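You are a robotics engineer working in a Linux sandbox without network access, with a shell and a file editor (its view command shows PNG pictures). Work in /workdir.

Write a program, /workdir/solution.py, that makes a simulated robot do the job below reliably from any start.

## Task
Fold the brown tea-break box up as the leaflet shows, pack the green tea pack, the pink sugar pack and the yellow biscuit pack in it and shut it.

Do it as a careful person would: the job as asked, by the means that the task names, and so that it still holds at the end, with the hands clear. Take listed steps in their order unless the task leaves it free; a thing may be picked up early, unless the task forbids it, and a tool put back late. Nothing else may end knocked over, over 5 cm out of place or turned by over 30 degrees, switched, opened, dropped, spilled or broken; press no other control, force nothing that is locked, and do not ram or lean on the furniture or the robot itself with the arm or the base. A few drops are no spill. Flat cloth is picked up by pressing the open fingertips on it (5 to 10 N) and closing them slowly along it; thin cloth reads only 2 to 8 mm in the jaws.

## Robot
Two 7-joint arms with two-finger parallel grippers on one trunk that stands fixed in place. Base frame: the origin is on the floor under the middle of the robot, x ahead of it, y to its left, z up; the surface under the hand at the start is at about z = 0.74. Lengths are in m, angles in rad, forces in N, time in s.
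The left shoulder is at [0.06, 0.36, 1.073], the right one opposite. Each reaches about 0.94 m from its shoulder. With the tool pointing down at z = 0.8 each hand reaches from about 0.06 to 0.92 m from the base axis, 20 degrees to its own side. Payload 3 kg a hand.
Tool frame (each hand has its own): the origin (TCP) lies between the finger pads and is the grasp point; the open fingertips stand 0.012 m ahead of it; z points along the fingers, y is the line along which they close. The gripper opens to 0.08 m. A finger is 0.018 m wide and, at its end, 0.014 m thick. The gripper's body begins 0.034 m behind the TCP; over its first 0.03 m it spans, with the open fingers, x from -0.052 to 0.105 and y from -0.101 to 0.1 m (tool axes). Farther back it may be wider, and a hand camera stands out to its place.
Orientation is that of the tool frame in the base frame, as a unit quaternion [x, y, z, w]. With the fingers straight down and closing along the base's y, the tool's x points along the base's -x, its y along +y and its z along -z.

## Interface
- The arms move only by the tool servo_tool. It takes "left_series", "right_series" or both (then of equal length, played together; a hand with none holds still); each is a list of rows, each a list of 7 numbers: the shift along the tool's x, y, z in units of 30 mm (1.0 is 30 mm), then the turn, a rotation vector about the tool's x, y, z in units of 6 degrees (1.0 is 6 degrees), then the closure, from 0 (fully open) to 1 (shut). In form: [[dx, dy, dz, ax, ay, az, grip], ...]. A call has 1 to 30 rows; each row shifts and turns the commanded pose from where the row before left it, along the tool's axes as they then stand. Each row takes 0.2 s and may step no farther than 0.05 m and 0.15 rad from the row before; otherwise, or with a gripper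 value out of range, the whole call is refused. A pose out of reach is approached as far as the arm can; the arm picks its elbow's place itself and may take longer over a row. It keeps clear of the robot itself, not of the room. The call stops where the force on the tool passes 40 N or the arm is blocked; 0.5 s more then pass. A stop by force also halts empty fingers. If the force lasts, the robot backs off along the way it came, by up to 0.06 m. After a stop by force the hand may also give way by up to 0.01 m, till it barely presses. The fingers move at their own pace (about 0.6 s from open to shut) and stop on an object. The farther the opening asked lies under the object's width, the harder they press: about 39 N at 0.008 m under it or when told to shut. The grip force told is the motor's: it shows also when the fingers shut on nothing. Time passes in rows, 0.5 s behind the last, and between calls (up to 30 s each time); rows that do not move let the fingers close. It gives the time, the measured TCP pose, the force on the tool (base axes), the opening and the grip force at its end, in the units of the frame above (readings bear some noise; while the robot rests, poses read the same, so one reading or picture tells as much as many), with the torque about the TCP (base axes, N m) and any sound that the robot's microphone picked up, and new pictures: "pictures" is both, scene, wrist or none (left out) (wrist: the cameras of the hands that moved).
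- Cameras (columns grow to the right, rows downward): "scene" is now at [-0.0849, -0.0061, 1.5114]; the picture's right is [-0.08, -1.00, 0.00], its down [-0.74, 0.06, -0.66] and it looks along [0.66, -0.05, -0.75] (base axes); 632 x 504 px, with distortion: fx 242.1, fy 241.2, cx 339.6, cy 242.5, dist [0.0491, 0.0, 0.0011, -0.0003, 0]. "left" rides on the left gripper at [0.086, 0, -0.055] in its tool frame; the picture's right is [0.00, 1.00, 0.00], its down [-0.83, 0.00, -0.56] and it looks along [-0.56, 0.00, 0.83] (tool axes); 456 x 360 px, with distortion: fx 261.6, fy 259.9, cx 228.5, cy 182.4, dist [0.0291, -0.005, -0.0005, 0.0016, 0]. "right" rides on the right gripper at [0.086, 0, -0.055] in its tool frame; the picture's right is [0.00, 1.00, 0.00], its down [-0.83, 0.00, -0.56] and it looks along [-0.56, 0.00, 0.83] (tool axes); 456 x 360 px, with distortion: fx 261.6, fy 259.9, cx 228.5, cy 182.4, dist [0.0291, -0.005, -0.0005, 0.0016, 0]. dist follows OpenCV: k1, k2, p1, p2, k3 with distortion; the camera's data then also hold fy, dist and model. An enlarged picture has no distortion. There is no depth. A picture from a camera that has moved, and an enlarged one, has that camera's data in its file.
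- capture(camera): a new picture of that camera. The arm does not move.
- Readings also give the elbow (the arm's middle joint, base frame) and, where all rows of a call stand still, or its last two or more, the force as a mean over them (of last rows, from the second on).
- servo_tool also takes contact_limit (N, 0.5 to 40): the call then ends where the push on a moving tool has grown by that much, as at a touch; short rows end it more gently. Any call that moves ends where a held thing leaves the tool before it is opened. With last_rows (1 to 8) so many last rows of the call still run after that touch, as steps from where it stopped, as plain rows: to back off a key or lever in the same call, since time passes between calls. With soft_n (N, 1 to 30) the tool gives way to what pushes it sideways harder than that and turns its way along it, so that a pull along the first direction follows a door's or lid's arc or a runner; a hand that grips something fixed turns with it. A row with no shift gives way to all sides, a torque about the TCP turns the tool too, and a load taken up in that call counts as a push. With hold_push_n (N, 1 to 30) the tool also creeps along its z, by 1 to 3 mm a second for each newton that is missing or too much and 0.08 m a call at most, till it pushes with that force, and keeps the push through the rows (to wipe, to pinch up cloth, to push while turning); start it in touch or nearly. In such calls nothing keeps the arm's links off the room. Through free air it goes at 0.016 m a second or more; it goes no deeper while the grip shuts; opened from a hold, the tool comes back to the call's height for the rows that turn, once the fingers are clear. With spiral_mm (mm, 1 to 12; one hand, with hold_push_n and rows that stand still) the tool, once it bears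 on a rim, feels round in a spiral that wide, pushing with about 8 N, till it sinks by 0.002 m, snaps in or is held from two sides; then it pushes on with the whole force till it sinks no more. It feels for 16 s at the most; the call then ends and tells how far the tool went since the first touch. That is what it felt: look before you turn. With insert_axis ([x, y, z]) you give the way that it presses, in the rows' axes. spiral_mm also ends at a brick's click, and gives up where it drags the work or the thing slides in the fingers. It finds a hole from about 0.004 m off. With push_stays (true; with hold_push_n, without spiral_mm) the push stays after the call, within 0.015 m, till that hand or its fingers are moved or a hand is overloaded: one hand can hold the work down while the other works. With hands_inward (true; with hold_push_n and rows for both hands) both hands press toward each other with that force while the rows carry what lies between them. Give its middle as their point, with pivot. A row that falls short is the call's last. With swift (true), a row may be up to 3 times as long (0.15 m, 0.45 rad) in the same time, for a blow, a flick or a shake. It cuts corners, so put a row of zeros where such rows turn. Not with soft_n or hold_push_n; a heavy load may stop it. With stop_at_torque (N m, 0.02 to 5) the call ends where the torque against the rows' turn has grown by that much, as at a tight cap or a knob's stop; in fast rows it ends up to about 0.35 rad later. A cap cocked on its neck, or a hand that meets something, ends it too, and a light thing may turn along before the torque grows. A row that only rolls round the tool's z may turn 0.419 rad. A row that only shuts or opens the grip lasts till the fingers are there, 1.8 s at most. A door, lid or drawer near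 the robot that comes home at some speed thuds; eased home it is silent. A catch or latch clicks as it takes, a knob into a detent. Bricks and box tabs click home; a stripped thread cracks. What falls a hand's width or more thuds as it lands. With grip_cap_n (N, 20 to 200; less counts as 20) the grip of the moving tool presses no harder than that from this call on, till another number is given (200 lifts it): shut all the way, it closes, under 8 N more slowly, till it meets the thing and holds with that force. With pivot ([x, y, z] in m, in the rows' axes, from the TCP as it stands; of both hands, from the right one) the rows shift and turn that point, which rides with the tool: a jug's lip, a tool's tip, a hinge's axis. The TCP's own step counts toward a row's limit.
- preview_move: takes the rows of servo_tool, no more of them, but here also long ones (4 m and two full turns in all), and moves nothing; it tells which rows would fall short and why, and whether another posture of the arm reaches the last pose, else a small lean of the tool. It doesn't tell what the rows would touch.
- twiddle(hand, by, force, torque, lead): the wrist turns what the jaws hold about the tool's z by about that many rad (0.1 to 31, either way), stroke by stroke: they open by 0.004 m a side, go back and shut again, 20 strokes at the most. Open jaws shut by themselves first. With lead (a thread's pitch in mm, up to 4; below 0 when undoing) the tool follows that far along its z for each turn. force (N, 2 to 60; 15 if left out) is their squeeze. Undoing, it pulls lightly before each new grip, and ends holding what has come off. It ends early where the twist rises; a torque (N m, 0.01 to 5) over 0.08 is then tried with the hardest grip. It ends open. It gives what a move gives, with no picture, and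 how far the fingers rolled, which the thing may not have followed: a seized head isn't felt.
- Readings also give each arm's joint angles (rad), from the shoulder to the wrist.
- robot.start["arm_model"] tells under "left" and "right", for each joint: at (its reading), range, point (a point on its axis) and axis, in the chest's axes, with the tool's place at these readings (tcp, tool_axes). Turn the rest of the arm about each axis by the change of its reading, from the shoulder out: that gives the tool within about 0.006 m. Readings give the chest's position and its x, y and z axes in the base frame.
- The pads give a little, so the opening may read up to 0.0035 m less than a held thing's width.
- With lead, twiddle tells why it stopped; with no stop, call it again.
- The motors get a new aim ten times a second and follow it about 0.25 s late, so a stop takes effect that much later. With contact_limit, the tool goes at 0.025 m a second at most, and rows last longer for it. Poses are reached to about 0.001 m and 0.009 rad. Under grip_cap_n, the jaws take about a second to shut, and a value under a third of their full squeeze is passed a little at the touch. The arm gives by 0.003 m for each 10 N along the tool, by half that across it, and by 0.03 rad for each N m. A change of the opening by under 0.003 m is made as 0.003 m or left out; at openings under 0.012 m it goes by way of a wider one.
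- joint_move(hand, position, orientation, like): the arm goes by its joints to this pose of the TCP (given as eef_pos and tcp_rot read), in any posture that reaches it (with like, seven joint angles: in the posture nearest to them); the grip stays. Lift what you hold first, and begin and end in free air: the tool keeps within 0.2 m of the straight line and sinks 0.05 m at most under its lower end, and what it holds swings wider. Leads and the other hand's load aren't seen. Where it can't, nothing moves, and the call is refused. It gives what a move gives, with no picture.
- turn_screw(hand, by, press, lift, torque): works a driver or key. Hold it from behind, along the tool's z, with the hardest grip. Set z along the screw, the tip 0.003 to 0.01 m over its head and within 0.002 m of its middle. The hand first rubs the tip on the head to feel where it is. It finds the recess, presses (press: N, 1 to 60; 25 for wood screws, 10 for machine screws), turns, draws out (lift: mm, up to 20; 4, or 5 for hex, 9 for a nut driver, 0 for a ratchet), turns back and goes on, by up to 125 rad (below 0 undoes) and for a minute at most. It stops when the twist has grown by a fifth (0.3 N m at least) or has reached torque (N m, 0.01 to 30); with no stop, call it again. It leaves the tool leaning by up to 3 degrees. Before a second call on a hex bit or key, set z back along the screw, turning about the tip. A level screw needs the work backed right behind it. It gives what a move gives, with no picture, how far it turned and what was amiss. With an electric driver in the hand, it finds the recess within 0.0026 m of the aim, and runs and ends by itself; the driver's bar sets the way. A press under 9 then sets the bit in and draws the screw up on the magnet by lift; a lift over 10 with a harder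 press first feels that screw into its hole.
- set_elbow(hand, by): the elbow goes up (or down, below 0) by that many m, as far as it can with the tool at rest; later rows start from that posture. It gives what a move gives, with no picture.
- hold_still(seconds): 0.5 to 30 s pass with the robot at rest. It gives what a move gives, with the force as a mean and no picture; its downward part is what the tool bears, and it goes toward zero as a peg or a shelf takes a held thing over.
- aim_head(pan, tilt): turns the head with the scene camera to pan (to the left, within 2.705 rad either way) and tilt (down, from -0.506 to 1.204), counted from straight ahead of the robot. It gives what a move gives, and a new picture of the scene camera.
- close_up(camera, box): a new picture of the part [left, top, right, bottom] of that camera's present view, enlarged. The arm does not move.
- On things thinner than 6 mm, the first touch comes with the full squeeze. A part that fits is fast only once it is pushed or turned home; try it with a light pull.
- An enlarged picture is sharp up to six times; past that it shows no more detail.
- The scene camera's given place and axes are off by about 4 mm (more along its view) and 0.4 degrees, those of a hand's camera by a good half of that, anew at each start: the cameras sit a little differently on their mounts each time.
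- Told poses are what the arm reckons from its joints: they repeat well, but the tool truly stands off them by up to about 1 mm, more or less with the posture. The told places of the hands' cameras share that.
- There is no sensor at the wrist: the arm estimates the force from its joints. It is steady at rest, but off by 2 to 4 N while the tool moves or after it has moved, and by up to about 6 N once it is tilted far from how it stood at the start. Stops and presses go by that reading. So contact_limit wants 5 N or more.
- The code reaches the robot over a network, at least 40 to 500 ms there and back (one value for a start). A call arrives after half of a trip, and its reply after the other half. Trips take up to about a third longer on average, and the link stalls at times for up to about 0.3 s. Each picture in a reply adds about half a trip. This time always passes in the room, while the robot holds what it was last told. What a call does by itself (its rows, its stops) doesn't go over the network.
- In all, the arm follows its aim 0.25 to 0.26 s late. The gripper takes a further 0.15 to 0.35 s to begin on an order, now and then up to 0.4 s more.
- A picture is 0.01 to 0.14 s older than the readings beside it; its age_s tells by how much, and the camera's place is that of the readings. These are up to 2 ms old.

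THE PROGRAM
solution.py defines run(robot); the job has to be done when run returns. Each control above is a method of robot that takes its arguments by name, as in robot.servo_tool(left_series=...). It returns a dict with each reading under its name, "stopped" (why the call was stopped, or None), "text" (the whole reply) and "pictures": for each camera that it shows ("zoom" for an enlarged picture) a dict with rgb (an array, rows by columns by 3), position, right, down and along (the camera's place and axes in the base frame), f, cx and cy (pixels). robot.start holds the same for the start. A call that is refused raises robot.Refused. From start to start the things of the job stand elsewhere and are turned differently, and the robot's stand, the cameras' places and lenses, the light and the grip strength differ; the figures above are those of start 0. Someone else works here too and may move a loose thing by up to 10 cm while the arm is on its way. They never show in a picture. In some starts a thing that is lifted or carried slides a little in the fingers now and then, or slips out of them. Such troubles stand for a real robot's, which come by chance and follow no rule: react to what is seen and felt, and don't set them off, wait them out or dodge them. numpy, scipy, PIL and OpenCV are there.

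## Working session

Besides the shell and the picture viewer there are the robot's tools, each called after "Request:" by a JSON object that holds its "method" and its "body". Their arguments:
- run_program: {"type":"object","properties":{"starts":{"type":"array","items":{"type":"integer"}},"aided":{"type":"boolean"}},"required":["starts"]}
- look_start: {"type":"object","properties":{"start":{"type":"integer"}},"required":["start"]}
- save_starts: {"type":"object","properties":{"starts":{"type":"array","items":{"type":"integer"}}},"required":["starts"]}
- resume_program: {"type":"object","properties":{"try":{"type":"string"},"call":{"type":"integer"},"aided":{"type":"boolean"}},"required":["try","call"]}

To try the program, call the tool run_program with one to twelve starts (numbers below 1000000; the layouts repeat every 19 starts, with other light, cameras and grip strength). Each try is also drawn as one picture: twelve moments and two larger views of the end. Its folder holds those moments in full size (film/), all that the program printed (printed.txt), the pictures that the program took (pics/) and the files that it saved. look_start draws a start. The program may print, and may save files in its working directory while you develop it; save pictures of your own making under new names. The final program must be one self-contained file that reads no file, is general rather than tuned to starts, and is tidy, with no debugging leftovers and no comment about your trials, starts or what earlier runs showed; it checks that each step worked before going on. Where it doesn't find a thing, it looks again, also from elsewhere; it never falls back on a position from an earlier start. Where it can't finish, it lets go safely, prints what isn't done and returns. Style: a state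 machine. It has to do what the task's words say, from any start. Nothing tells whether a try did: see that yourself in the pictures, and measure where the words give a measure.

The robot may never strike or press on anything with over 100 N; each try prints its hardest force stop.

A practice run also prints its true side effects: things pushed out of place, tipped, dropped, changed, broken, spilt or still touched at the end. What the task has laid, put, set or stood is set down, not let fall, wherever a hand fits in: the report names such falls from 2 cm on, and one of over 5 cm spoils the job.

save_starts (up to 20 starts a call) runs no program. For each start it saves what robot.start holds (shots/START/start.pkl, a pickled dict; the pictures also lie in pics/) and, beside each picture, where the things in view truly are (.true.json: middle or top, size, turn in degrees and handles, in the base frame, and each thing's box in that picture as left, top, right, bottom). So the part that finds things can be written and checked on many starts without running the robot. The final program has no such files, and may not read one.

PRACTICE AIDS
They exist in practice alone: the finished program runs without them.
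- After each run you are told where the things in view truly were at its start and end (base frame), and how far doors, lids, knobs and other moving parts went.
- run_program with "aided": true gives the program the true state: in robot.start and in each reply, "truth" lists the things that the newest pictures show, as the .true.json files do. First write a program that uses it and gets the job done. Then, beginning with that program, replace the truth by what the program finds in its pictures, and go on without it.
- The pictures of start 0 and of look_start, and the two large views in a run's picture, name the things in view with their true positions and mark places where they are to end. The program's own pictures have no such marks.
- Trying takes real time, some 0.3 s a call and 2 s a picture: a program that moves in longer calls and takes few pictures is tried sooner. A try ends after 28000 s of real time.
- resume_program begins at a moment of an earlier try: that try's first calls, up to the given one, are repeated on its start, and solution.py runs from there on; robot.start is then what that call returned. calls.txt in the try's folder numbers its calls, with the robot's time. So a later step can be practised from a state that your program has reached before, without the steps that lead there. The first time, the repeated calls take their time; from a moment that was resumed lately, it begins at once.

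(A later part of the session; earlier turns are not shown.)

```bash
cd /workdir; ls; wc -l parts/*.py; cat cfg.py; cat build.py; cat devtail.py
```

```text
__pycache__
build.py
cams.pkl
cfg.py
dev.py
devtail.py
earsim.py
ed.py
ikfit.py
kin.py
last.sh
lay.py
lib.py
model.py
mont.py
over.py
parts
pics
runs
shots
solution.py
start0
steps.py
t.py
t2.py
tops.py
viz.py
x
  217 parts/a_base.py
  274 parts/b_sight.py
  213 parts/c_arms.py
  224 parts/d_poses.py
  662 parts/e_job.py
 1590 total
STOP='PACK'
FROM=(70,77)
VERBOSE=1
#!/usr/bin/env python3
"""build.py [letters] [extra files...] -> solution.py"""
import sys, glob, os
letters=sys.argv[1] if len(sys.argv)>1 else 'abcdefgh'
src=''.join(open(f).read() for f in sorted(glob.glob('/workdir/parts/*.py')) if os.path.basename(f)[0] in letters)
for f in sys.argv[2:]: src+='\n\n'+open(f).read()
compile(src,'solution.py','exec')
open('/workdir/solution.py','w').write(src); print(len(src.split('\n')),'lines')
# ---------------------------------------------------------------- development only
import pickle, glob, time, traceback, sys, os
np.set_printoptions(precision=1, suppress=True, linewidth=200)
CFG=dict(STOP=None,RETRY=0,VERBOSE=0,FROM=None,AT=None)
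exec(open('/workdir/cfg.py').read(),CFG)
_log=open('log.txt','w')
def log(*a): print(*a,file=_log,flush=True)
NAMES={'front wall':'front','back wall':'back','lid':'lid','tuck flap':'tuck'}
for _s in ('left','right'):
    NAMES.update({f'{_s} outer wall':f'{_s} outer',f'{_s} inner wall':f'{_s} inner',f'{_s} wall top':f'{_s} top',f'{_s} lid wing':f'{_s} wing',f'{_s} back ear':f'{_s} back ear',f'{_s} front ear':f'{_s} front ear'})
def short(n): return ''.join({'left':'l','right':'r','front':'F','back':'B','ear':'e','outer':'O','inner':'I','top':'T','lid':'L','base':'b','wing':'w','tuck':'K'}[w] for w in n.split())
def true_shape(T):
    out={}; ts={t['name'][20:]:t for t in T if 'tea-break' in t['name']}
    for k,t in ts.items():
        if k in NAMES: out[NAMES[k]]=t['now']
    if '' in ts:
        b=ts['']; out.update(x=b['centre'][0]*1000,y=b['centre'][1]*1000,yaw=b['yaw'],tilt=b['tilt'],base=b['tilt'])
        if 'back' in out: out['back']-=b['tilt']
        ey=vec(-sin(b['yaw']),cos(b['yaw']),0)
        for wall,sg in (('back',1),('front',-1)):
            for sd in ('left','right'):
                k=f'{sd} {wall} ear'
                if wall not in out and k in ts:
                    ax=np.array(ts[k]['axis'])*(1 if k[0]=='l' else -1)*sg; out[wall]=heading(ax@ey*sg,ax[2])-(b['tilt'] if wall=='front' else 0)
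    for t in T:
        if t['name'].endswith(' pack'): out[t['name'].split()[0]]=(t['centre'][0]*1000,t['centre'][1]*1000,t['centre'][2]*1000,t['yaw'],t.get('tilt',0))
    return out
class Spy:
    def __init__(s,robot,n0=0): s.r=robot; s.start=robot.start; s.Refused=robot.Refused; s.n=n0; s.truth={}; s.pics=[]; s.t=robot.start['t']; s.job=None; s.ey=0; s.fmax=0
    def __getattr__(s,name):
        def f(**k):
            r=getattr(s.r,name)(**k); s.n+=1; s.t=r.get('t',s.t)
            if name in('servo_tool','joint_move','set_elbow','hold_still'):
                pickle.dump((s.n,name,k,{a:r[a] for a in r if a.split('_')[-1] in('joint angles','pos','rot','elbow','stopped','t')}),_trace); _trace.flush()
            if r.get('pictures'):
                T=true_shape(r.get('truth',[])); s.truth.update(T); s.pics.append((s.n,k.get('camera'),T))
            if name=='preview_move' and 'fall short' in r['text']: log('   preview:',r['text'].replace('\n',' ').replace(' hand would fall short','')[:170])
            if name=='joint_move' and CFG['VERBOSE']: log(f'   [{s.n}] elbow',k['hand'],fm(r[k['hand']+'_elbow'],2),f"t={r['t']:.1f}")
            if r.get('heard'): log(f'   [{s.n}] heard',r['heard'])
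            if r.get('stopped') and not k.get('contact_limit'): log(f'   [{s.n}] stopped',r['stopped'][:110])
            if 'right_elbow' in r:
                s.ey=min(s.ey,r['right_elbow'][1]); s.fmax=max(s.fmax,*(np.linalg.norm(r[h+'_wrist_force']) for h in HAND.values()))
                if name=='servo_tool' and s.job and s.job.shape:
                    B=s.job.box; line=f'   [{s.n}] L{sys._getframe(2).f_lineno if 0 else where()}'
                    for h in HAND.values():
                        if h+'_series' in k:
                            R=Rotation.from_quat(r[h+'_tcp_rot']).as_matrix(); tip=B.local(np.array(r[h+'_eef_pos'])*1000+R[:,2]*12)
                            line+=f" {h[0]}({tip[0]:.1f},{tip[1]:.1f},{tip[2]:.1f}) F{fm(B.axes.T@r[h+'_wrist_force'])} g{r[h+'_finger_gap']*1000:.1f} j{r[h+'_joint angles'][3]:.1f},{r[h+'_joint angles'][4]:.1f},{r[h+'_joint angles'][5]:.1f},{r[h+'_joint angles'][6]:.1f} e{r[h+'_elbow'][1]:.2f}"
                    print(line,file=_moves,flush=True)
            return r
        return f
_moves=open('moves.txt','w'); _trace=open('trace.pkl','wb')
def where():
    return '>'.join(f'{f.name}:{f.lineno}' for f in traceback.extract_stack() if hasattr(Job,f.name) and f.name not in('step','<lambda>') and f.filename==__file__ and f.lineno<TAIL)
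TAIL=where.__code__.co_firstlineno-60
def fm(v,k=0): return '('+','.join(f'{x:.{k}f}' for x in v)+')'
class P(pickle.Pickler):
    def persistent_id(s,o):
        if isinstance(o,Spy): return 'robot'
        if isinstance(o,type) and globals().get(o.__name__) is o and o.__module__==Job.__module__: return o.__name__
class U(pickle.Unpickler):
    def persistent_load(s,p): return s.spy if p=='robot' else globals()[p]
_fit=Job.fit; LOOKS=[]
def fit(self,views,shape,unsure):
    spy=self.arms.robot; f=_fit(self,views,shape,unsure); pics=spy.pics[-len(views):]; T={}
    for p in pics: T.update(p[2])
    LOOKS.append(dict(where=where(),pics=[p[:2] for p in pics],balls=[v.balls for v in views],prior=shape,unsure=unsure,fit=f.shape,truth=T,mounts={k:v.copy() for k,v in self.eyes.mounts.items()}))
    pickle.dump(LOOKS,open('looks.pkl','wb'))
    fo,so=sum(f.support.values()); S=f.shape
    e=f"err{fm((S['x']-T['x'],S['y']-T['y'],wrap(S['yaw']-T['yaw'])),1)}" if 'x' in T else ''
    log(f"  [{spy.n}] look {fo:.0f}/{so:.0f} d{f.doubt['x']:.1f},{f.doubt['y']:.1f},{f.doubt['yaw']:.1f} {fm((S['x'],S['y'],S['yaw']))} {e}",
        *[f"{short(k)}={S[k]:.0f}"+(f"/{T[k]:.0f}" if k in T else '') for k in FLAT if (abs(S[k])>2.5 or abs(T.get(k,0))>2.5) and not (k.split()[0] in [HAND[s] for s in self.locked] and k[-4:]!='wing')],
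        *[f"{n[0]}{fm(self.box.local(T[n][:3]))}/{wrap(T[n][3]-S['yaw']-90,0,180):.0f}/{T[n][4]}" for n in self.packed if n in T])
    return f
Job.fit=fit
def run(robot):
    spy=Spy(robot); state=State.SURVEY; setbacks=Counter()
    if robot.start['t']>0:
        r_,n_=CFG['FROM']; fn=max(glob.glob(f"/workdir/runs/{r_:03d}*/state_{n_:04d}_*.pkl"),key=os.path.getmtime)
        u=U(open(fn,'rb')); u.spy=spy; t=u.load()
        spy.n,state,job=u.load(); job.arms.reading=robot.start; log('resumed',fn)
        if CFG['AT']: state=State[CFG['AT']]
    else: job=Job(spy)
    spy.job=job; t0=time.time()
    if 'hook' in CFG: CFG['hook'](globals(),job)
    while state is not State.DONE:
        log(f'[{spy.n}] t={spy.t:.0f} {state.name} (elbow {spy.ey:.2f}, Fmax {spy.fmax:.0f})'); spy.ey=spy.fmax=0
        with open(f'state_{spy.n:04d}_{state.name}.pkl','wb') as f: p=P(f); p.dump(spy.t); p.dump((spy.n,state,job))
        if state.name==CFG['STOP']: break
        try:
            before=state; state=job.step(state)
            if before is State.SURVEY:
                T=spy.truth; S=job.shape; log('  far',job.far_limit,'z',S['z'],*job.eyes.mounts.values(),*[f"{n[0]}{fm(p.origin[:2])}"+(fm(p.origin[:2]-T[n][:2]) if n in T else '') for n,p in job.packs.items()])
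        except (Trouble,robot.Refused) as e:
            tb=[f for f in traceback.extract_tb(e.__traceback__) if f.lineno<TAIL and hasattr(Job,f.name)]
            log(f'  [{spy.n}] TROUBLE',type(e).__name__,str(e)[:150],'@',*[f'{f.name}:{f.lineno}' for f in tb]); setbacks[state]+=1
            if job.shape:
                job.box_views(HAND); T=spy.truth; log('    truth',*[f'{short(k)}={T[k]:.0f}' for k in FLAT if abs(T.get(k,0))>2.5],fm([T.get(k,0) for k in('x','y','yaw','tilt')]))
            if setbacks[state]>CFG['RETRY']+2*isinstance(e,Moved): break
            job.let_go()
    log(f'[{spy.n}] t={spy.t:.0f} END {state.name} real {time.time()-t0:.0f} (elbow {spy.ey:.2f}, Fmax {spy.fmax:.0f})')
```

```bash
cd /workdir; cat parts/a_base.py; cat parts/c_arms.py
```

```text
"""Fold a roll-end mailer box, pack three packs in it and shut it.

Lengths are in mm and angles in degrees; they are converted where the robot is called.
The box's own frame has its origin under the middle of the base, X to the right, Y toward the
lid and Z up.  A "side" is -1 for left and +1 for right, both for the box and for the hands.
"""
from collections import Counter, namedtuple
from contextlib import suppress
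from enum import Enum
from itertools import product

import cv2
import numpy as np
from scipy.optimize import least_squares
from scipy.spatial.transform import Rotation

HAND = {-1: "left", 1: "right"}
TABLE_HEIGHT = 740.0


class Trouble(Exception):
    """A step did not work."""


# ------------------------------------------------------------------------------------ geometry

def vec(*values):
    return np.array(values, float)


EX, EY, EZ = np.eye(3)


def sin(degrees):
    return np.sin(np.radians(degrees))


def cos(degrees):
    return np.cos(np.radians(degrees))


def heading(x, y):
    return np.degrees(np.arctan2(y, x))


def wrap(degrees, middle=0.0, period=360.0):
    return (degrees - middle + period / 2) % period + middle - period / 2


def unit(v):
    return np.asarray(v, float) / np.linalg.norm(v)


def turn(axis, degrees):
    x, y, z = axis
    k = np.array([[0, -z, y], [z, 0, -x], [-y, x, 0]])
    return np.eye(3) + sin(degrees) * k + (1 - cos(degrees)) * k @ k


def turn_between(a, b):
    """The rotation vector (rad), in the axes of a, that leads from a to b."""
    return Rotation.from_matrix(a.T @ b).as_rotvec()


def tool_axes(fingers, camera):
    """The tool's axes with the fingers along one direction and the camera toward another."""
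    z = unit(fingers)
    x = unit(camera - z * (camera @ z))
    return np.column_stack([x, np.cross(z, x), z])


def leaning(toward, degrees):
    """The fingers' direction when the wrist leans toward a level direction."""
    return -toward * sin(degrees) - EZ * cos(degrees)


class Pose(namedtuple("Pose", "pos rot gap rows", defaults=(1,))):
    """A waypoint: the TCP, the tool's axes, the jaws' opening and the least number of rows."""

    def moved(self, shift):
        return self._replace(pos=self.pos + shift)

    def raised(self, height):
        return self.moved(EZ * height)

    def backed(self, distance):
        return self.moved(-self.rot[:, 2] * distance)

    def opened(self, gap, rows=4):
        return self._replace(gap=gap, rows=rows)

    def lasting(self, rows):
        return self._replace(rows=rows)

    def pushing(self, force):
        """The waypoint sunk into the work so that the arm's give presses with this force."""
        return self.moved(self.rot @ (vec(0.16, 0.16, 0.3) * (self.rot.T @ force)))


class Place:
    """A frame that lies on the table."""

    def __init__(self, x, y, yaw, z):
        self.origin, self.yaw, self.axes = vec(x, y, z), yaw, turn(EZ, yaw)

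    def world(self, points):
        return np.asarray(points, float) @ self.axes.T + self.origin

    def local(self, points):
        return (np.asarray(points, float) - self.origin) @ self.axes

    def way(self, x, y, z=0.0):
        return self.axes @ vec(x, y, z)

    def pose(self, point, fingers, camera, gap, spot=(0, 0, 12)):
        """The waypoint that puts a spot of the tool (by default between its tips) at a point."""
        rot = self.axes @ tool_axes(fingers, camera)
        return Pose(self.world(point) - rot @ vec(*spot), rot, gap)


# ------------------------------------------------------------------------------------ the things

CARD = 3.0
Panel = namedtuple("Panel", "parent hinge axis outline")
PACKS = {"pink": vec(105, 45, 17), "yellow": vec(90, 50, 18), "green": vec(100, 56, 18)}


def part(side, name):
    return f"{HAND[side]} {name}"


def blank_panels():
    """The blank as it lies flat: each panel with the hinge that joins it to its parent.

    Base and back wall have none: either may rise from the table about the crease between them.
    """
    def across(half):
        return half + [(-x, y) for x, y in reversed(half)]

    def along(half):
        return half + [(x, -y) for x, y in reversed(half)]

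    panels = {
        "base": Panel(None, (0, 59), -EX, across([(103.3, -59), (103.3, 59)])),
        "front": Panel("base", (0, -59), -EX, across([(100.5, -121.4), (100.5, -59)])),
        "back": Panel(None, (0, 59), EX, across([(100.5, 59), (100.5, 122)])),
        "lid": Panel("back", (0, 122), EX, across([(92, 122), (92, 236.5)])),
        "tuck": Panel("lid", (0, 236.5), EX,
                      across([(87.5, 236.5), (87.5, 275), (82, 287.5), (70, 294)]))}
    ear = [(100, 61), (151, 61), (154.4, 65), (154.4, 103.5), (131, 117.6), (100, 119.2)]
    flaps = (
        ("outer", "base", 103.3, along([(103.3, 59.8), (166.3, 59.8)])),
        ("top", "outer", 166.3, along([(166.3, 55.8), (173.1, 55.8)])),
        ("inner", "top", 173.1, along([(173.1, 55.8), (233.8, 52.8), (233.8, 42), (236.3, 41),
                                       (236.3, 20), (233.8, 19)])),
        ("back ear", "back", 100, ear),
        ("front ear", "front", 100, [(x, -y) for x, y in ear]),
        ("wing", "lid", 92, [(92, 124.5), (103.5, 127.5), (115.5, 135), (131, 151), (146, 172.7),
                             (146, 210.5), (92, 229.5)]))
    for side, (name, parent, hinge, outline) in product(HAND, flaps):
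        panels[part(side, name)] = Panel(parent if parent in panels else part(side, parent),
                                         (side * hinge, 0), -side * EY,
                                         [(side * x, y) for x, y in outline])
    return panels


PANELS = blank_panels()
FLAT = dict.fromkeys(PANELS, 0.0)


def panel_frames(shape):
    """Where each panel is, for a dict with the box's x, y, z, yaw and its creases' angles."""
    frames, table = {}, (turn(EZ, shape["yaw"]), vec(shape["x"], shape["y"], shape["z"]))
    for name, panel in PANELS.items():
        rot, shift = frames.get(panel.parent, table)
        fold, hinge = turn(panel.axis, shape[name]), vec(*panel.hinge, CARD / 2)
        frames[name] = (rot @ fold, shift + rot @ (hinge - fold @ hinge))
    return frames


def panel_outlines(shape):
    return [np.column_stack([PANELS[name].outline, np.zeros(len(PANELS[name].outline))]) @ rot.T + shift
            for name, (rot, shift) in panel_frames(shape).items()]


def place_of(shape):
    return Place(shape["x"], shape["y"], shape["yaw"], shape["z"])


def rim_points(name, step=4.0):
    """Points along a panel's outline, the outward normal at each, and whether the card is cut there."""
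    corners = np.array(PANELS[name].outline, float)
    points, normals = [], []
    for a, b in zip(corners, np.roll(corners, -1, axis=0)):
        count = max(1, int(np.linalg.norm(b - a) / step))
        normal = unit([b[1] - a[1], a[0] - b[0], 0])
        normal *= np.sign(normal[:2] @ (a - corners.mean(axis=0)))
        points += [(*(a + (b - a) * (i + 0.5) / count), 0) for i in range(count)]
        normals += [normal] * count
    creases = [panel for key, panel in PANELS.items() if name in (key, panel.parent)]
    cut = np.all([abs((vec(*points) - (*p.hinge, 0)) @ np.cross(EZ, p.axis)) > 0.5 for p in creases], axis=0)
    return np.array(points), np.array(normals), cut


def behind_card(frames, eye, points):
    """Whether a panel is in the line of sight to each of the points."""
    hidden = np.zeros(len(points), bool)
    for name, (rot, shift) in frames.items():
        start, ends = (eye - shift) @ rot - EZ * CARD / 2, (points - shift) @ rot - EZ * CARD / 2
        through = (start[2] * ends[:, 2] < 0) & (abs(ends[:, 2]) > CARD)
        spots = start + (ends[through] - start) * start[2] / (start[2] - ends[through, 2:])
        rim, normals, _ = RIMS[name]
        hidden[through] |= (spots @ normals.T - (rim * normals).sum(axis=1) < 1.5).all(axis=1)
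    return hidden


RIMS = {name: rim_points(name) for name in PANELS}


# ------------------------------------------------------------------------------------ moving

DOWN = tool_axes(-EZ, -EX)
ROW_TIME, MOST_ROWS = 0.2, 30
SHOULDER = {side: vec(60, -side * 360) for side in HAND}


def swing_and_roll(side, rot):
    """Tool axes as a lean from upright (a rotation vector) and the camera's turn outward."""
    axis = np.cross(-EZ, rot[:, 2])
    swing = axis / (np.linalg.norm(axis) + 1e-12) * heading(-rot[2, 2], np.linalg.norm(axis))
    camera = Rotation.from_rotvec(-swing, degrees=True).apply(rot[:, 0])
    return np.append(swing, wrap(heading(-camera[0], -side * camera[1]), middle=60))


def upright(side, pose):
    return pose._replace(rot=turn(EZ, side * swing_and_roll(side, pose.rot)[3]) @ DOWN, rows=1)


def between(side, start, goal, share):
    """A pose part of the way to a goal; the wrist rolls the way that stays within its range."""
    a, b = swing_and_roll(side, start.rot), swing_and_roll(side, goal.rot)
    *swing, roll = a + (b - a) * share
    rot = Rotation.from_rotvec(swing, degrees=True).as_matrix() @ turn(EZ, side * roll) @ DOWN
    return Pose(start.pos + (goal.pos - start.pos) * share, rot, goal.gap)


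def fill_in(side, start, waypoints, speed, spin):
    """One pose for each row of a move along the waypoints."""
    poses = []
    for goal in waypoints:
        rots = [between(side, start, goal, share).rot for share in np.linspace(0, 1, 5)]
        angle = 4 * np.degrees(max(np.linalg.norm(turn_between(a, b)) for a, b in zip(rots, rots[1:])))
        seconds = max(np.linalg.norm(goal.pos - start.pos) / speed, angle / spin)
        count = max(goal.rows, int(np.ceil(seconds / ROW_TIME - 1e-6)))
        poses += [between(side, start, goal, (i + 1) / count) for i in range(count)]
        start = goal
    return poses


def rows_along(start, poses):
    rows = []
    for pose in poses:
        shift = start.rot.T @ (pose.pos - start.pos) / 30
        rotation = np.degrees(turn_between(start.rot, pose.rot)) / 6
        rows.append([*map(float, shift), *map(float, rotation), float(np.clip(1 - pose.gap / 80, 0, 1))])
        start = pose
    return rows


class Stopped(Trouble):
    """A move ended early."""


class Arms:
    """Both arms, with the poses they were last told to hold."""

    def __init__(self, robot):
        self.robot, self.reading, self.sounds = robot, robot.start, []
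        self.aim = {side: self.pose(side) for side in HAND}

    def call(self, control, **arguments):
        reply = getattr(self.robot, control)(**arguments)
        if "left_eef_pos" in reply:
            self.reading = reply
        if reply.get("heard"):
            self.sounds.append(str(reply["heard"]))
        return reply

    def read(self, side, name):
        return np.array(self.reading[f"{HAND[side]}_{name}"], float)

    def gap(self, side):
        return float(self.read(side, "finger_gap")) * 1000

    def force(self, side):
        return self.read(side, "wrist_force")

    def pose(self, side):
        rot = Rotation.from_quat(self.read(side, "tcp_rot")).as_matrix()
        return Pose(self.read(side, "eef_pos") * 1000, rot, self.gap(side))

    def lag(self, side):
        """How far the hand is from its aim: a distance and an angle."""
        pose, aim = self.pose(side), self.aim[side]
        return (np.linalg.norm(pose.pos - aim.pos),
                np.degrees(np.linalg.norm(turn_between(pose.rot, aim.rot))))

    def balls(self, side):
        """Spheres (middle and radius) that cover an arm."""
        pose, roll = self.pose(side), self.read(side, "joint angles")[6]
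        wrist, cuff, palm, left, right, camera = pose.pos + vec(
            (88 * np.cos(roll), -side * 88 * np.sin(roll), -207), (0, 0, -207), (0, 0, -100),
            (0, -75, -65), (0, 75, -65), (90, 0, -62)) @ pose.rot.T
        elbow = self.read(side, "elbow") * 1000
        chains = [(vec(*SHOULDER[side], 1073), elbow, 90), (elbow, wrist, 90), (wrist, cuff, 65), (cuff, palm, 55),
                  (left, right, 40), (palm, camera, 25)]
        chains += [(pose.pos + pose.rot[:, 1] * finger * (pose.gap / 2 + 7), end, 18)
                   for finger, end in ((-1, left), (1, right))]
        return np.vstack([np.linspace((*a, radius), (*b, radius), 5) for a, b, radius in chains])

    def in_posture(self, side, joints):
        return np.abs(self.read(side, "joint angles") - joints).max() < 0.1

    def take_posture(self, side, pose, joints):
        """Go by the joints, through free air, to a pose, in the posture nearest to the given one."""
        stopped = self.call("joint_move", hand=HAND[side], position=list(pose.pos / 1000), like=list(joints),
                            orientation=list(Rotation.from_matrix(pose.rot).as_quat()))["stopped"]
        self.aim[side] = pose._replace(gap=self.aim[side].gap)
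        if stopped:
            self.take_pose_as_aim(side)
            raise Stopped(stopped)

    def take_pose_as_aim(self, side):
        self.aim[side] = self.pose(side)._replace(gap=self.aim[side].gap)

    def wait(self, seconds):
        self.call("hold_still", seconds=seconds)

    def queues(self, paths, speed, spin):
        queues = {side: fill_in(side, self.aim[side], path, speed, spin) for side, path in paths.items()}
        length = max(map(len, queues.values()), default=0)
        return {side: queue + queue[-1:] * (length - len(queue)) for side, queue in queues.items()}

    def series(self, queues):
        return {f"{HAND[side]}_series": rows_along(self.aim[side], queue) for side, queue in queues.items()}

    def move(self, paths, speed=220, spin=40, loose=False, **options):
        """Lead one hand or both along their waypoints (mm/s, degrees/s).

        loose: what lies between the fingers is meant to slide out of them.
        """
        queues = self.queues(paths, speed, spin)
        while left := max(map(len, queues.values()), default=0):
            count = -(-left // -(-left // MOST_ROWS))
            batch = {side: queue[:count] for side, queue in queues.items()}
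            stopped = self.call("servo_tool", **self.series(batch), **options)["stopped"]
            self.aim.update({side: poses[-1] for side, poses in batch.items()})
            distance, angle = np.max([self.lag(side) for side in batch], axis=0)
            if stopped or distance > 14 or angle > 7:
                for side, poses in batch.items():
                    self.take_pose_as_aim(side)
                    count = 1 + np.argmin([np.linalg.norm(pose.pos - self.aim[side].pos) for pose in poses])
                if not (loose and "left the tool" in (stopped or "")):
                    raise Stopped(stopped or f"an arm fell short by {distance:.0f} mm, {angle:.0f} degrees")
            queues = {side: queue[count:] for side, queue in queues.items()}

    def go(self, side, *waypoints, **options):
        self.move({side: waypoints}, **options)

    def arrive(self, paths, **options):
        """A move that ends in free air, made good where an arm did not follow exactly."""
        self.move(paths, **options)
        for side, path in paths.items():
            if np.any(self.lag(side) > vec(2.0, 1.2)):
                self.wait(0.5)
            if np.any(self.lag(side) > vec(2.0, 1.2)):
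                self.take_pose_as_aim(side)
                self.go(side, path[-1], speed=50)

    def feel(self, side, pose, force):
        """Go slowly toward a pose; tell whether something was touched on the way."""
        try:
            self.go(side, pose, speed=25, contact_limit=force)
        except Stopped:
            return True
        return False

    def can_follow(self, stages):
        """Whether the arms reach a list of {side: pose} in turn and keep clear of each other."""
        rows, poses = {side: [] for side in stages[0]}, dict(self.aim)
        for stage in stages:
            halves = 2 if any(abs(swing_and_roll(side, pose.rot) - swing_and_roll(side, poses[side].rot))[3] > 120
                              for side, pose in stage.items()) else 1
            for side in rows:
                goal = stage.get(side, poses[side])
                rows[side] += [between(side, poses[side], goal, (i + 1) / halves) for i in range(halves)]
                poses[side] = goal
        return "fall short" not in self.call("preview_move", **self.series(rows))["text"]


class Eyes:
    """The three cameras, with what is known of how they sit on their mounts."""

    def __init__(self, arms):
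        self.arms = arms
        self.mounts = {camera: np.zeros(6) for camera in ("scene", *HAND.values())}
        self.wide = self.view("scene", arms.reading["pictures"]["scene"])

    def view(self, camera, picture):
        balls = np.vstack([self.arms.balls(side) for side in HAND if HAND[side] != camera])
        return View(camera, picture, self.mounts, balls)

    def close_up(self, points):
        """An enlarged view, by the scene camera, of the part of the room that holds the points."""
        pixels = self.wide.project(np.array(points))[0]
        size = vec(self.wide.width, self.wide.height) - 1
        half = size * min((np.ptp(pixels, axis=0) / size).max(), 1) / 2
        middle = np.clip((pixels.min(axis=0) + pixels.max(axis=0)) / 2, half, size - half)
        box = [int(v) for v in (*(middle - half), *(middle + half))]
        return self.view("scene", self.arms.call("close_up", camera="scene", box=box)["pictures"]["zoom"])

    def around(self, centre, radius):
        return self.close_up([centre + radius * vec(cos(a), sin(a), 0) for a in range(0, 360, 45)])

    def whole_table(self):
        return self.close_up([(x, y, TABLE_HEIGHT) for x in (230, 950) for y in (-600, 480)])

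    def from_hand(self, side):
        camera = HAND[side]
        return self.view(camera, self.arms.call("capture", camera=camera)["pictures"][camera])
```

```bash
cd /workdir; cat parts/d_poses.py
```

```text
# ------------------------------------------------------------------------------------ poses at the box

OPEN = 80.0
PARKED_JOINTS = (-0.66, -0.4, 0.58, 2.68, 0.29, 0.82, -0.32)  # the elbow up and a little inward
BASE_DEPTH, FRONT_REACH = 118.0, 180.4  # from the back crease to the front crease and to the front edge

# A grip on the front wall: the hand, the place along X, the camera's side, the lean toward it.
Grip = namedtuple("Grip", "side x camera lean reach", defaults=(46.5,))
# Two fingertips on the back wall: the place along X, the camera's side along Y, the lean toward Y.
Pin = namedtuple("Pin", "x camera lean")


def parked(side, z):
    return Pose(vec(450, -side * 400, z + 240), DOWN, OPEN)


def aside(box, side, y=-59):
    """Beside the box, with the camera outward."""
    return box.pose((side * 215, y, 115), leaning(side * EX, 15), side * EX, OPEN)


def abreast(box, side):
    """Beside the box, with the camera toward the front."""
    return box.pose((side * 230, -40, 115), -EZ, -EY, OPEN)


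def on_back_wall(box, pin, z):
    return box.pose((pin.x, 97, z), leaning(EY, pin.lean), pin.camera * EY, OPEN, (9 * pin.camera, 0, 12))


def on_flap(box, side, z):
    return box.pose((side * 205, 0, z), leaning(side * EX, 15), side * EX, OPEN, (9, 0, 12))


def on_rim(box, side, z, x=56, y=-60):
    return box.pose((side * x, y, z), leaning(-EY, 10), -EY, 60)


def at_front_edge(box, grip, angle, bite, lean, gap=OPEN, depth=0):
    """The front pad against the blank's front edge, with the base raised about the back crease."""
    reach = FRONT_REACH - bite
    return box.pose((grip.x, 59 - reach * cos(angle), reach * sin(angle)), leaning(-EY, lean),
                    grip.camera * EX, gap, (0, grip.camera * gap / 2, 12 - depth))


def on_front_wall(box, grip, angle, gap=0, base=0, hand=None):
    """The jaws round the front wall at an angle; base: how far the base is raised."""
    fold, tilt = turn(-EX, angle - 90), turn(-EX, (hand or angle) - 90)
    crease = vec(grip.x, 59 - BASE_DEPTH * cos(base), CARD / 2 + BASE_DEPTH * sin(base))
    camera = grip.camera * EX
    return box.pose(crease + fold @ EZ * grip.reach, tilt @ leaning(camera, grip.lean), tilt @ camera,
                    gap, (0, 0, 0))


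def behind_lid(box, side, angle, bite, under=0):
    """The shut fingers against the far edge of a wing, with the lid raised about the back crease."""
    normal, edge = unit([side * 0.34, 0.94, 0]), unit([side * 0.94, -0.34, 0])
    x, reach = np.interp(angle, [40, 70], [106, 120]), np.interp(angle, [40, 50, 90], [164, 162.5, 145])
    point = vec(side * x, 59 + reach * cos(angle) + 1.5 * sin(angle), max(1 + reach * sin(angle) - under, 2))
    return box.pose(point - bite * normal, leaning(edge, 22), edge, 0, (9, side * 14, 12))


def on_back(box, side, angle, reach, x=80):
    """The shut fingers on the outside of the back wall or lid, folded far over the base.

    The hand tilts with the lid, which keeps the gripper's body above the tuck flap.
    """
    point = (side * x, 59 + reach * cos(angle) + 1.5 * sin(angle), 1.5 + reach * sin(angle) - 1.5 * cos(angle))
    return box.pose(point, turn(EX, angle - 163) @ leaning(side * EX, 16), side * EX, 0, (9, side * 14, 12))


def behind_ear(box, side, y, z=30, x=128):
    return box.pose((side * x, y, z), leaning(side * EX, 30), side * EX, 0, (0, side * 14, 12))


def inner_finger(box, side, point, gap, across, lean=0, swing=0):
    """The jaws across the side wall; the point lies on the inner fingertip, across from its pad."""
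    front = turn(EZ, side * swing) @ -EY
    return box.pose(point, leaning(front, lean), front, gap, (0, side * (gap / 2 + across), 12))


# For each ear: its angle, the fingertip's distance from the ear's crease and from the wall's crease,
# and the hand's lean and swing.  The ears are bent far past square, since they spring back.
EAR_STROKES = {
    "front ear": [(-34, 46, 90, 10, 0), (-34, 46, 34, 10, 0), (-15, 42, 34, 10, 0), (15, 38, 34, 8, 0),
                  (45, 38, 34, 5, 0), (75, 38, 34, 0, 0), (100, 38, 34, 0, 0), (120, 38, 34, 0, 0),
                  (131, 40, 34, 0, 0)],
    "back ear": [(-10, 84, 56, 33, 36), (-10, 78, 38, 33, 36), (-8, 60, 38, 33, 36), (4, 52, 38, 33, 26),
                 (22, 48, 37, 33, 12), (45, 44, 36, 34, 0), (70, 41, 36, 35, 0), (100, 40, 36, 36, 4),
                 (126, 40, 36, 36, 8), (139, 46, 36, 36, 10)]}


def ear_stroke(box, side, ear, wall):
    end = 1 if ear == "back ear" else -1
    up, inward = vec(0, end * cos(wall), sin(wall)), vec(0, -end * sin(wall), cos(wall))
    return [inner_finger(box, side, vec(side * (100 + out * cos(angle)), end * 59, CARD / 2)
                         + up * height + inward * out * sin(angle), OPEN, 7, lean, swing)
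            for angle, out, height, lean, swing in EAR_STROKES[ear]]


def at_wing(box, side, x, y, gap, z=136):
    """The hand from the side, closing along Y; the point is the inner corner of the front pad."""
    return box.pose((side * x, y, z), leaning(side * EX, 52), side * EX, gap, (-9, side * gap / 2, 12))


def on_lid(angle, reach, out=CARD / 2):
    """Y and Z of a point on the outside of the lid, which stands an angle above shut."""
    return vec(59 - reach * cos(angle) + out * sin(angle), 64.5 + reach * sin(angle) + out * cos(angle))


def on_tuck(lid, slant, reach, out=CARD / 2):
    """Y and Z of a point on the outside of the tuck flap, which slants forward from upright."""
    return on_lid(lid, 114.5, 0) + reach * vec(-sin(slant), cos(slant)) + out * vec(cos(slant), sin(slant))


def over_lid(box, side, point, tilt, gap, x, lean=0, spot=(0, 0)):
    """The hand above the lid, closing along Y, with its wrist tilted toward the front.

    spot: what is put at the point, as the front (-1) or back (1) pad and a place along the tool's z.
    """
    return box.pose((side * x, *point), turn(EX, tilt) @ leaning(side * EX, lean), side * EX, gap,
                    (0, -side * spot[0] * gap / 2, spot[1]))


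def astride(box, side, front, back):
    """The two fingertips at two points (Y and Z)."""
    span = back - vec(*front)
    return over_lid(box, side, back, heading(*span), min(OPEN, np.linalg.norm(span)), 35, spot=(1, 12))


def pinching_lid(box, side, lid):
    """One fingertip on the lid and one on the tuck flap, which is bent under it."""
    return astride(box, side, on_tuck(lid, 204 - lid, 42), on_lid(lid, 55))


def pack_grip(side, place, z, gap):
    """The jaws across a pack, with the fingertips z above the table."""
    roll = wrap(side * (place.yaw - 180), middle=30, period=180)
    rot = turn(EZ, side * roll) @ DOWN
    return Pose(place.world((0, 0, z)) + rot @ vec(8, 0, -12), rot, gap)


def drag_places(start, goal, farthest=np.inf, shape=None):
    """Places that lead the box from one to another, turning about the blank's middle.

    A flat shape is drawn back wherever it would reach past x = farthest.
    """
    swing, middle = wrap(goal.yaw - start.yaw), vec(0, 50, 0)
    a, b = start.world(middle), goal.world(middle)
    places = []
    for share in np.linspace(0, 1, 2 + int(max(abs(swing) / 10, np.linalg.norm(b - a) / 40))):
        yaw = start.yaw + swing * share
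        x, y, z = a + (b - a) * share - turn(EZ, yaw) @ middle
        if shape and share:
            outlines = panel_outlines(dict(shape, x=x, y=y, yaw=yaw))
            x -= max(np.concatenate(outlines)[:, 0].max() - farthest, 0)
        places.append(Place(x, y, yaw, z))
    return places


def lifting_options(box):
    """Ways to pin the blank with one hand and lift its front edge with the other, likeliest first."""
    options = []
    for side, x, camera, (pin_camera, lean) in product(HAND, (-45, 45), (-1, 1), ((-1, 32), (1, 16), (1, 4))):
        grip, pin = Grip(side, x, camera, 0), Pin(-20 * np.sign(x), pin_camera, lean)
        lifter, holder = at_front_edge(box, grip, 20, 0, 20).backed(200), on_back_wall(box, pin, 0).backed(200)
        rolls = vec(swing_and_roll(side, lifter.rot)[3], swing_and_roll(-side, holder.rot)[3])
        apart = side * (holder.pos[1] - lifter.pos[1])
        cramped = sum(max(390 - np.linalg.norm(pose.pos[:2] - SHOULDER[hand]), 0)
                      for hand, pose in ((side, lifter), (-side, holder)))
        if np.all(abs(rolls - 60) < 135):
            options.append((apart + 3 * lean - 2 * cramped - 0.4 * abs(rolls - 60).sum(), grip, pin))
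    return [option[1:] for option in sorted(options, reverse=True)]


def lifting_stages(box, grip, pin):
    """The poses that decide whether the arms can raise the front wall this way."""
    side, holding = grip.side, on_back_wall(box, pin, 0)
    return [{side: at_front_edge(box, grip, 0, -6, 3).raised(70), -side: holding.raised(70)},
            {side: at_front_edge(box, grip, 0, -15, 3), -side: holding},
            {side: at_front_edge(box, grip, 9, -20, 22, depth=20)},
            {side: at_front_edge(box, grip, 34, 8, 15)},
            {side: at_front_edge(box, grip, 42, 8, 22, 0, 25)},
            {-side: holding.raised(70)},
            {-side: parked(-side, box.origin[2])},
            {side: on_front_wall(box, grip, 90)},
            {side: on_front_wall(box, grip, 123)},
            {side: on_front_wall(box, grip, 73)}]


def dragging_options(places):
    """Grips for sliding the box along places, each with the number of places that it reaches."""
    options = []
    for side, camera in product(HAND, (-1, 1)):
        grip = Grip(side, side * 45, camera, 0)
        pose = on_front_wall(places[0], grip, 90)
        rolls = swing_and_roll(side, pose.rot)[3] + side * (vec(*(p.yaw for p in places)) - places[0].yaw)
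        count = np.argmax(np.append(abs(rolls - 60) > 128, True))
        for part_way in {count, count // 2} - {0, 1}:
            options.append(((part_way, -side * pose.pos[1] - abs(rolls[0] - 60)), grip, part_way))
    return [option[1:] for option in sorted(options, reverse=True)]


def pack_points(name, place, fingers=0):
    """Points that cover a pack on the table and, if wanted, a strip for the fingers at each side."""
    length, width, _ = PACKS[name]
    points = [(x, y, 0) for x in np.linspace(-length, length, 9) / 2 for y in np.linspace(-width, width, 5) / 2]
    return place.world(points + [(x, y * (width / 2 + fingers), 0) for x in (-20, 0, 20) for y in (-1, 1)])


def parking_spot(name, place, passage, others, surround):
    """The nearest place on the same side of the table where a pack is out of the way, or None."""
    side, spots = 1 if place.origin[1] < 0 else -1, []
    for x, y, yaw in product(range(360, 800, 10), range(190, 460, 10), (0, 90, place.yaw)):
        spot = Place(x, -side * y, yaw, place.origin[2])
        spots.append((np.linalg.norm(spot.origin - place.origin) + abs(wrap(yaw - place.yaw, 0, 180)) / 2, spot))
    for _, spot in sorted(spots, key=lambda entry: entry[0]):
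        points = pack_points(name, spot)
        if (passage.clearance(points) > 16 and others.clearance(pack_points(name, spot, 32)) > 30
                and surround.clearance(np.vstack([points, np.linspace(place.origin, spot.origin, 30)])) > 12):
            return spot
    return None
```

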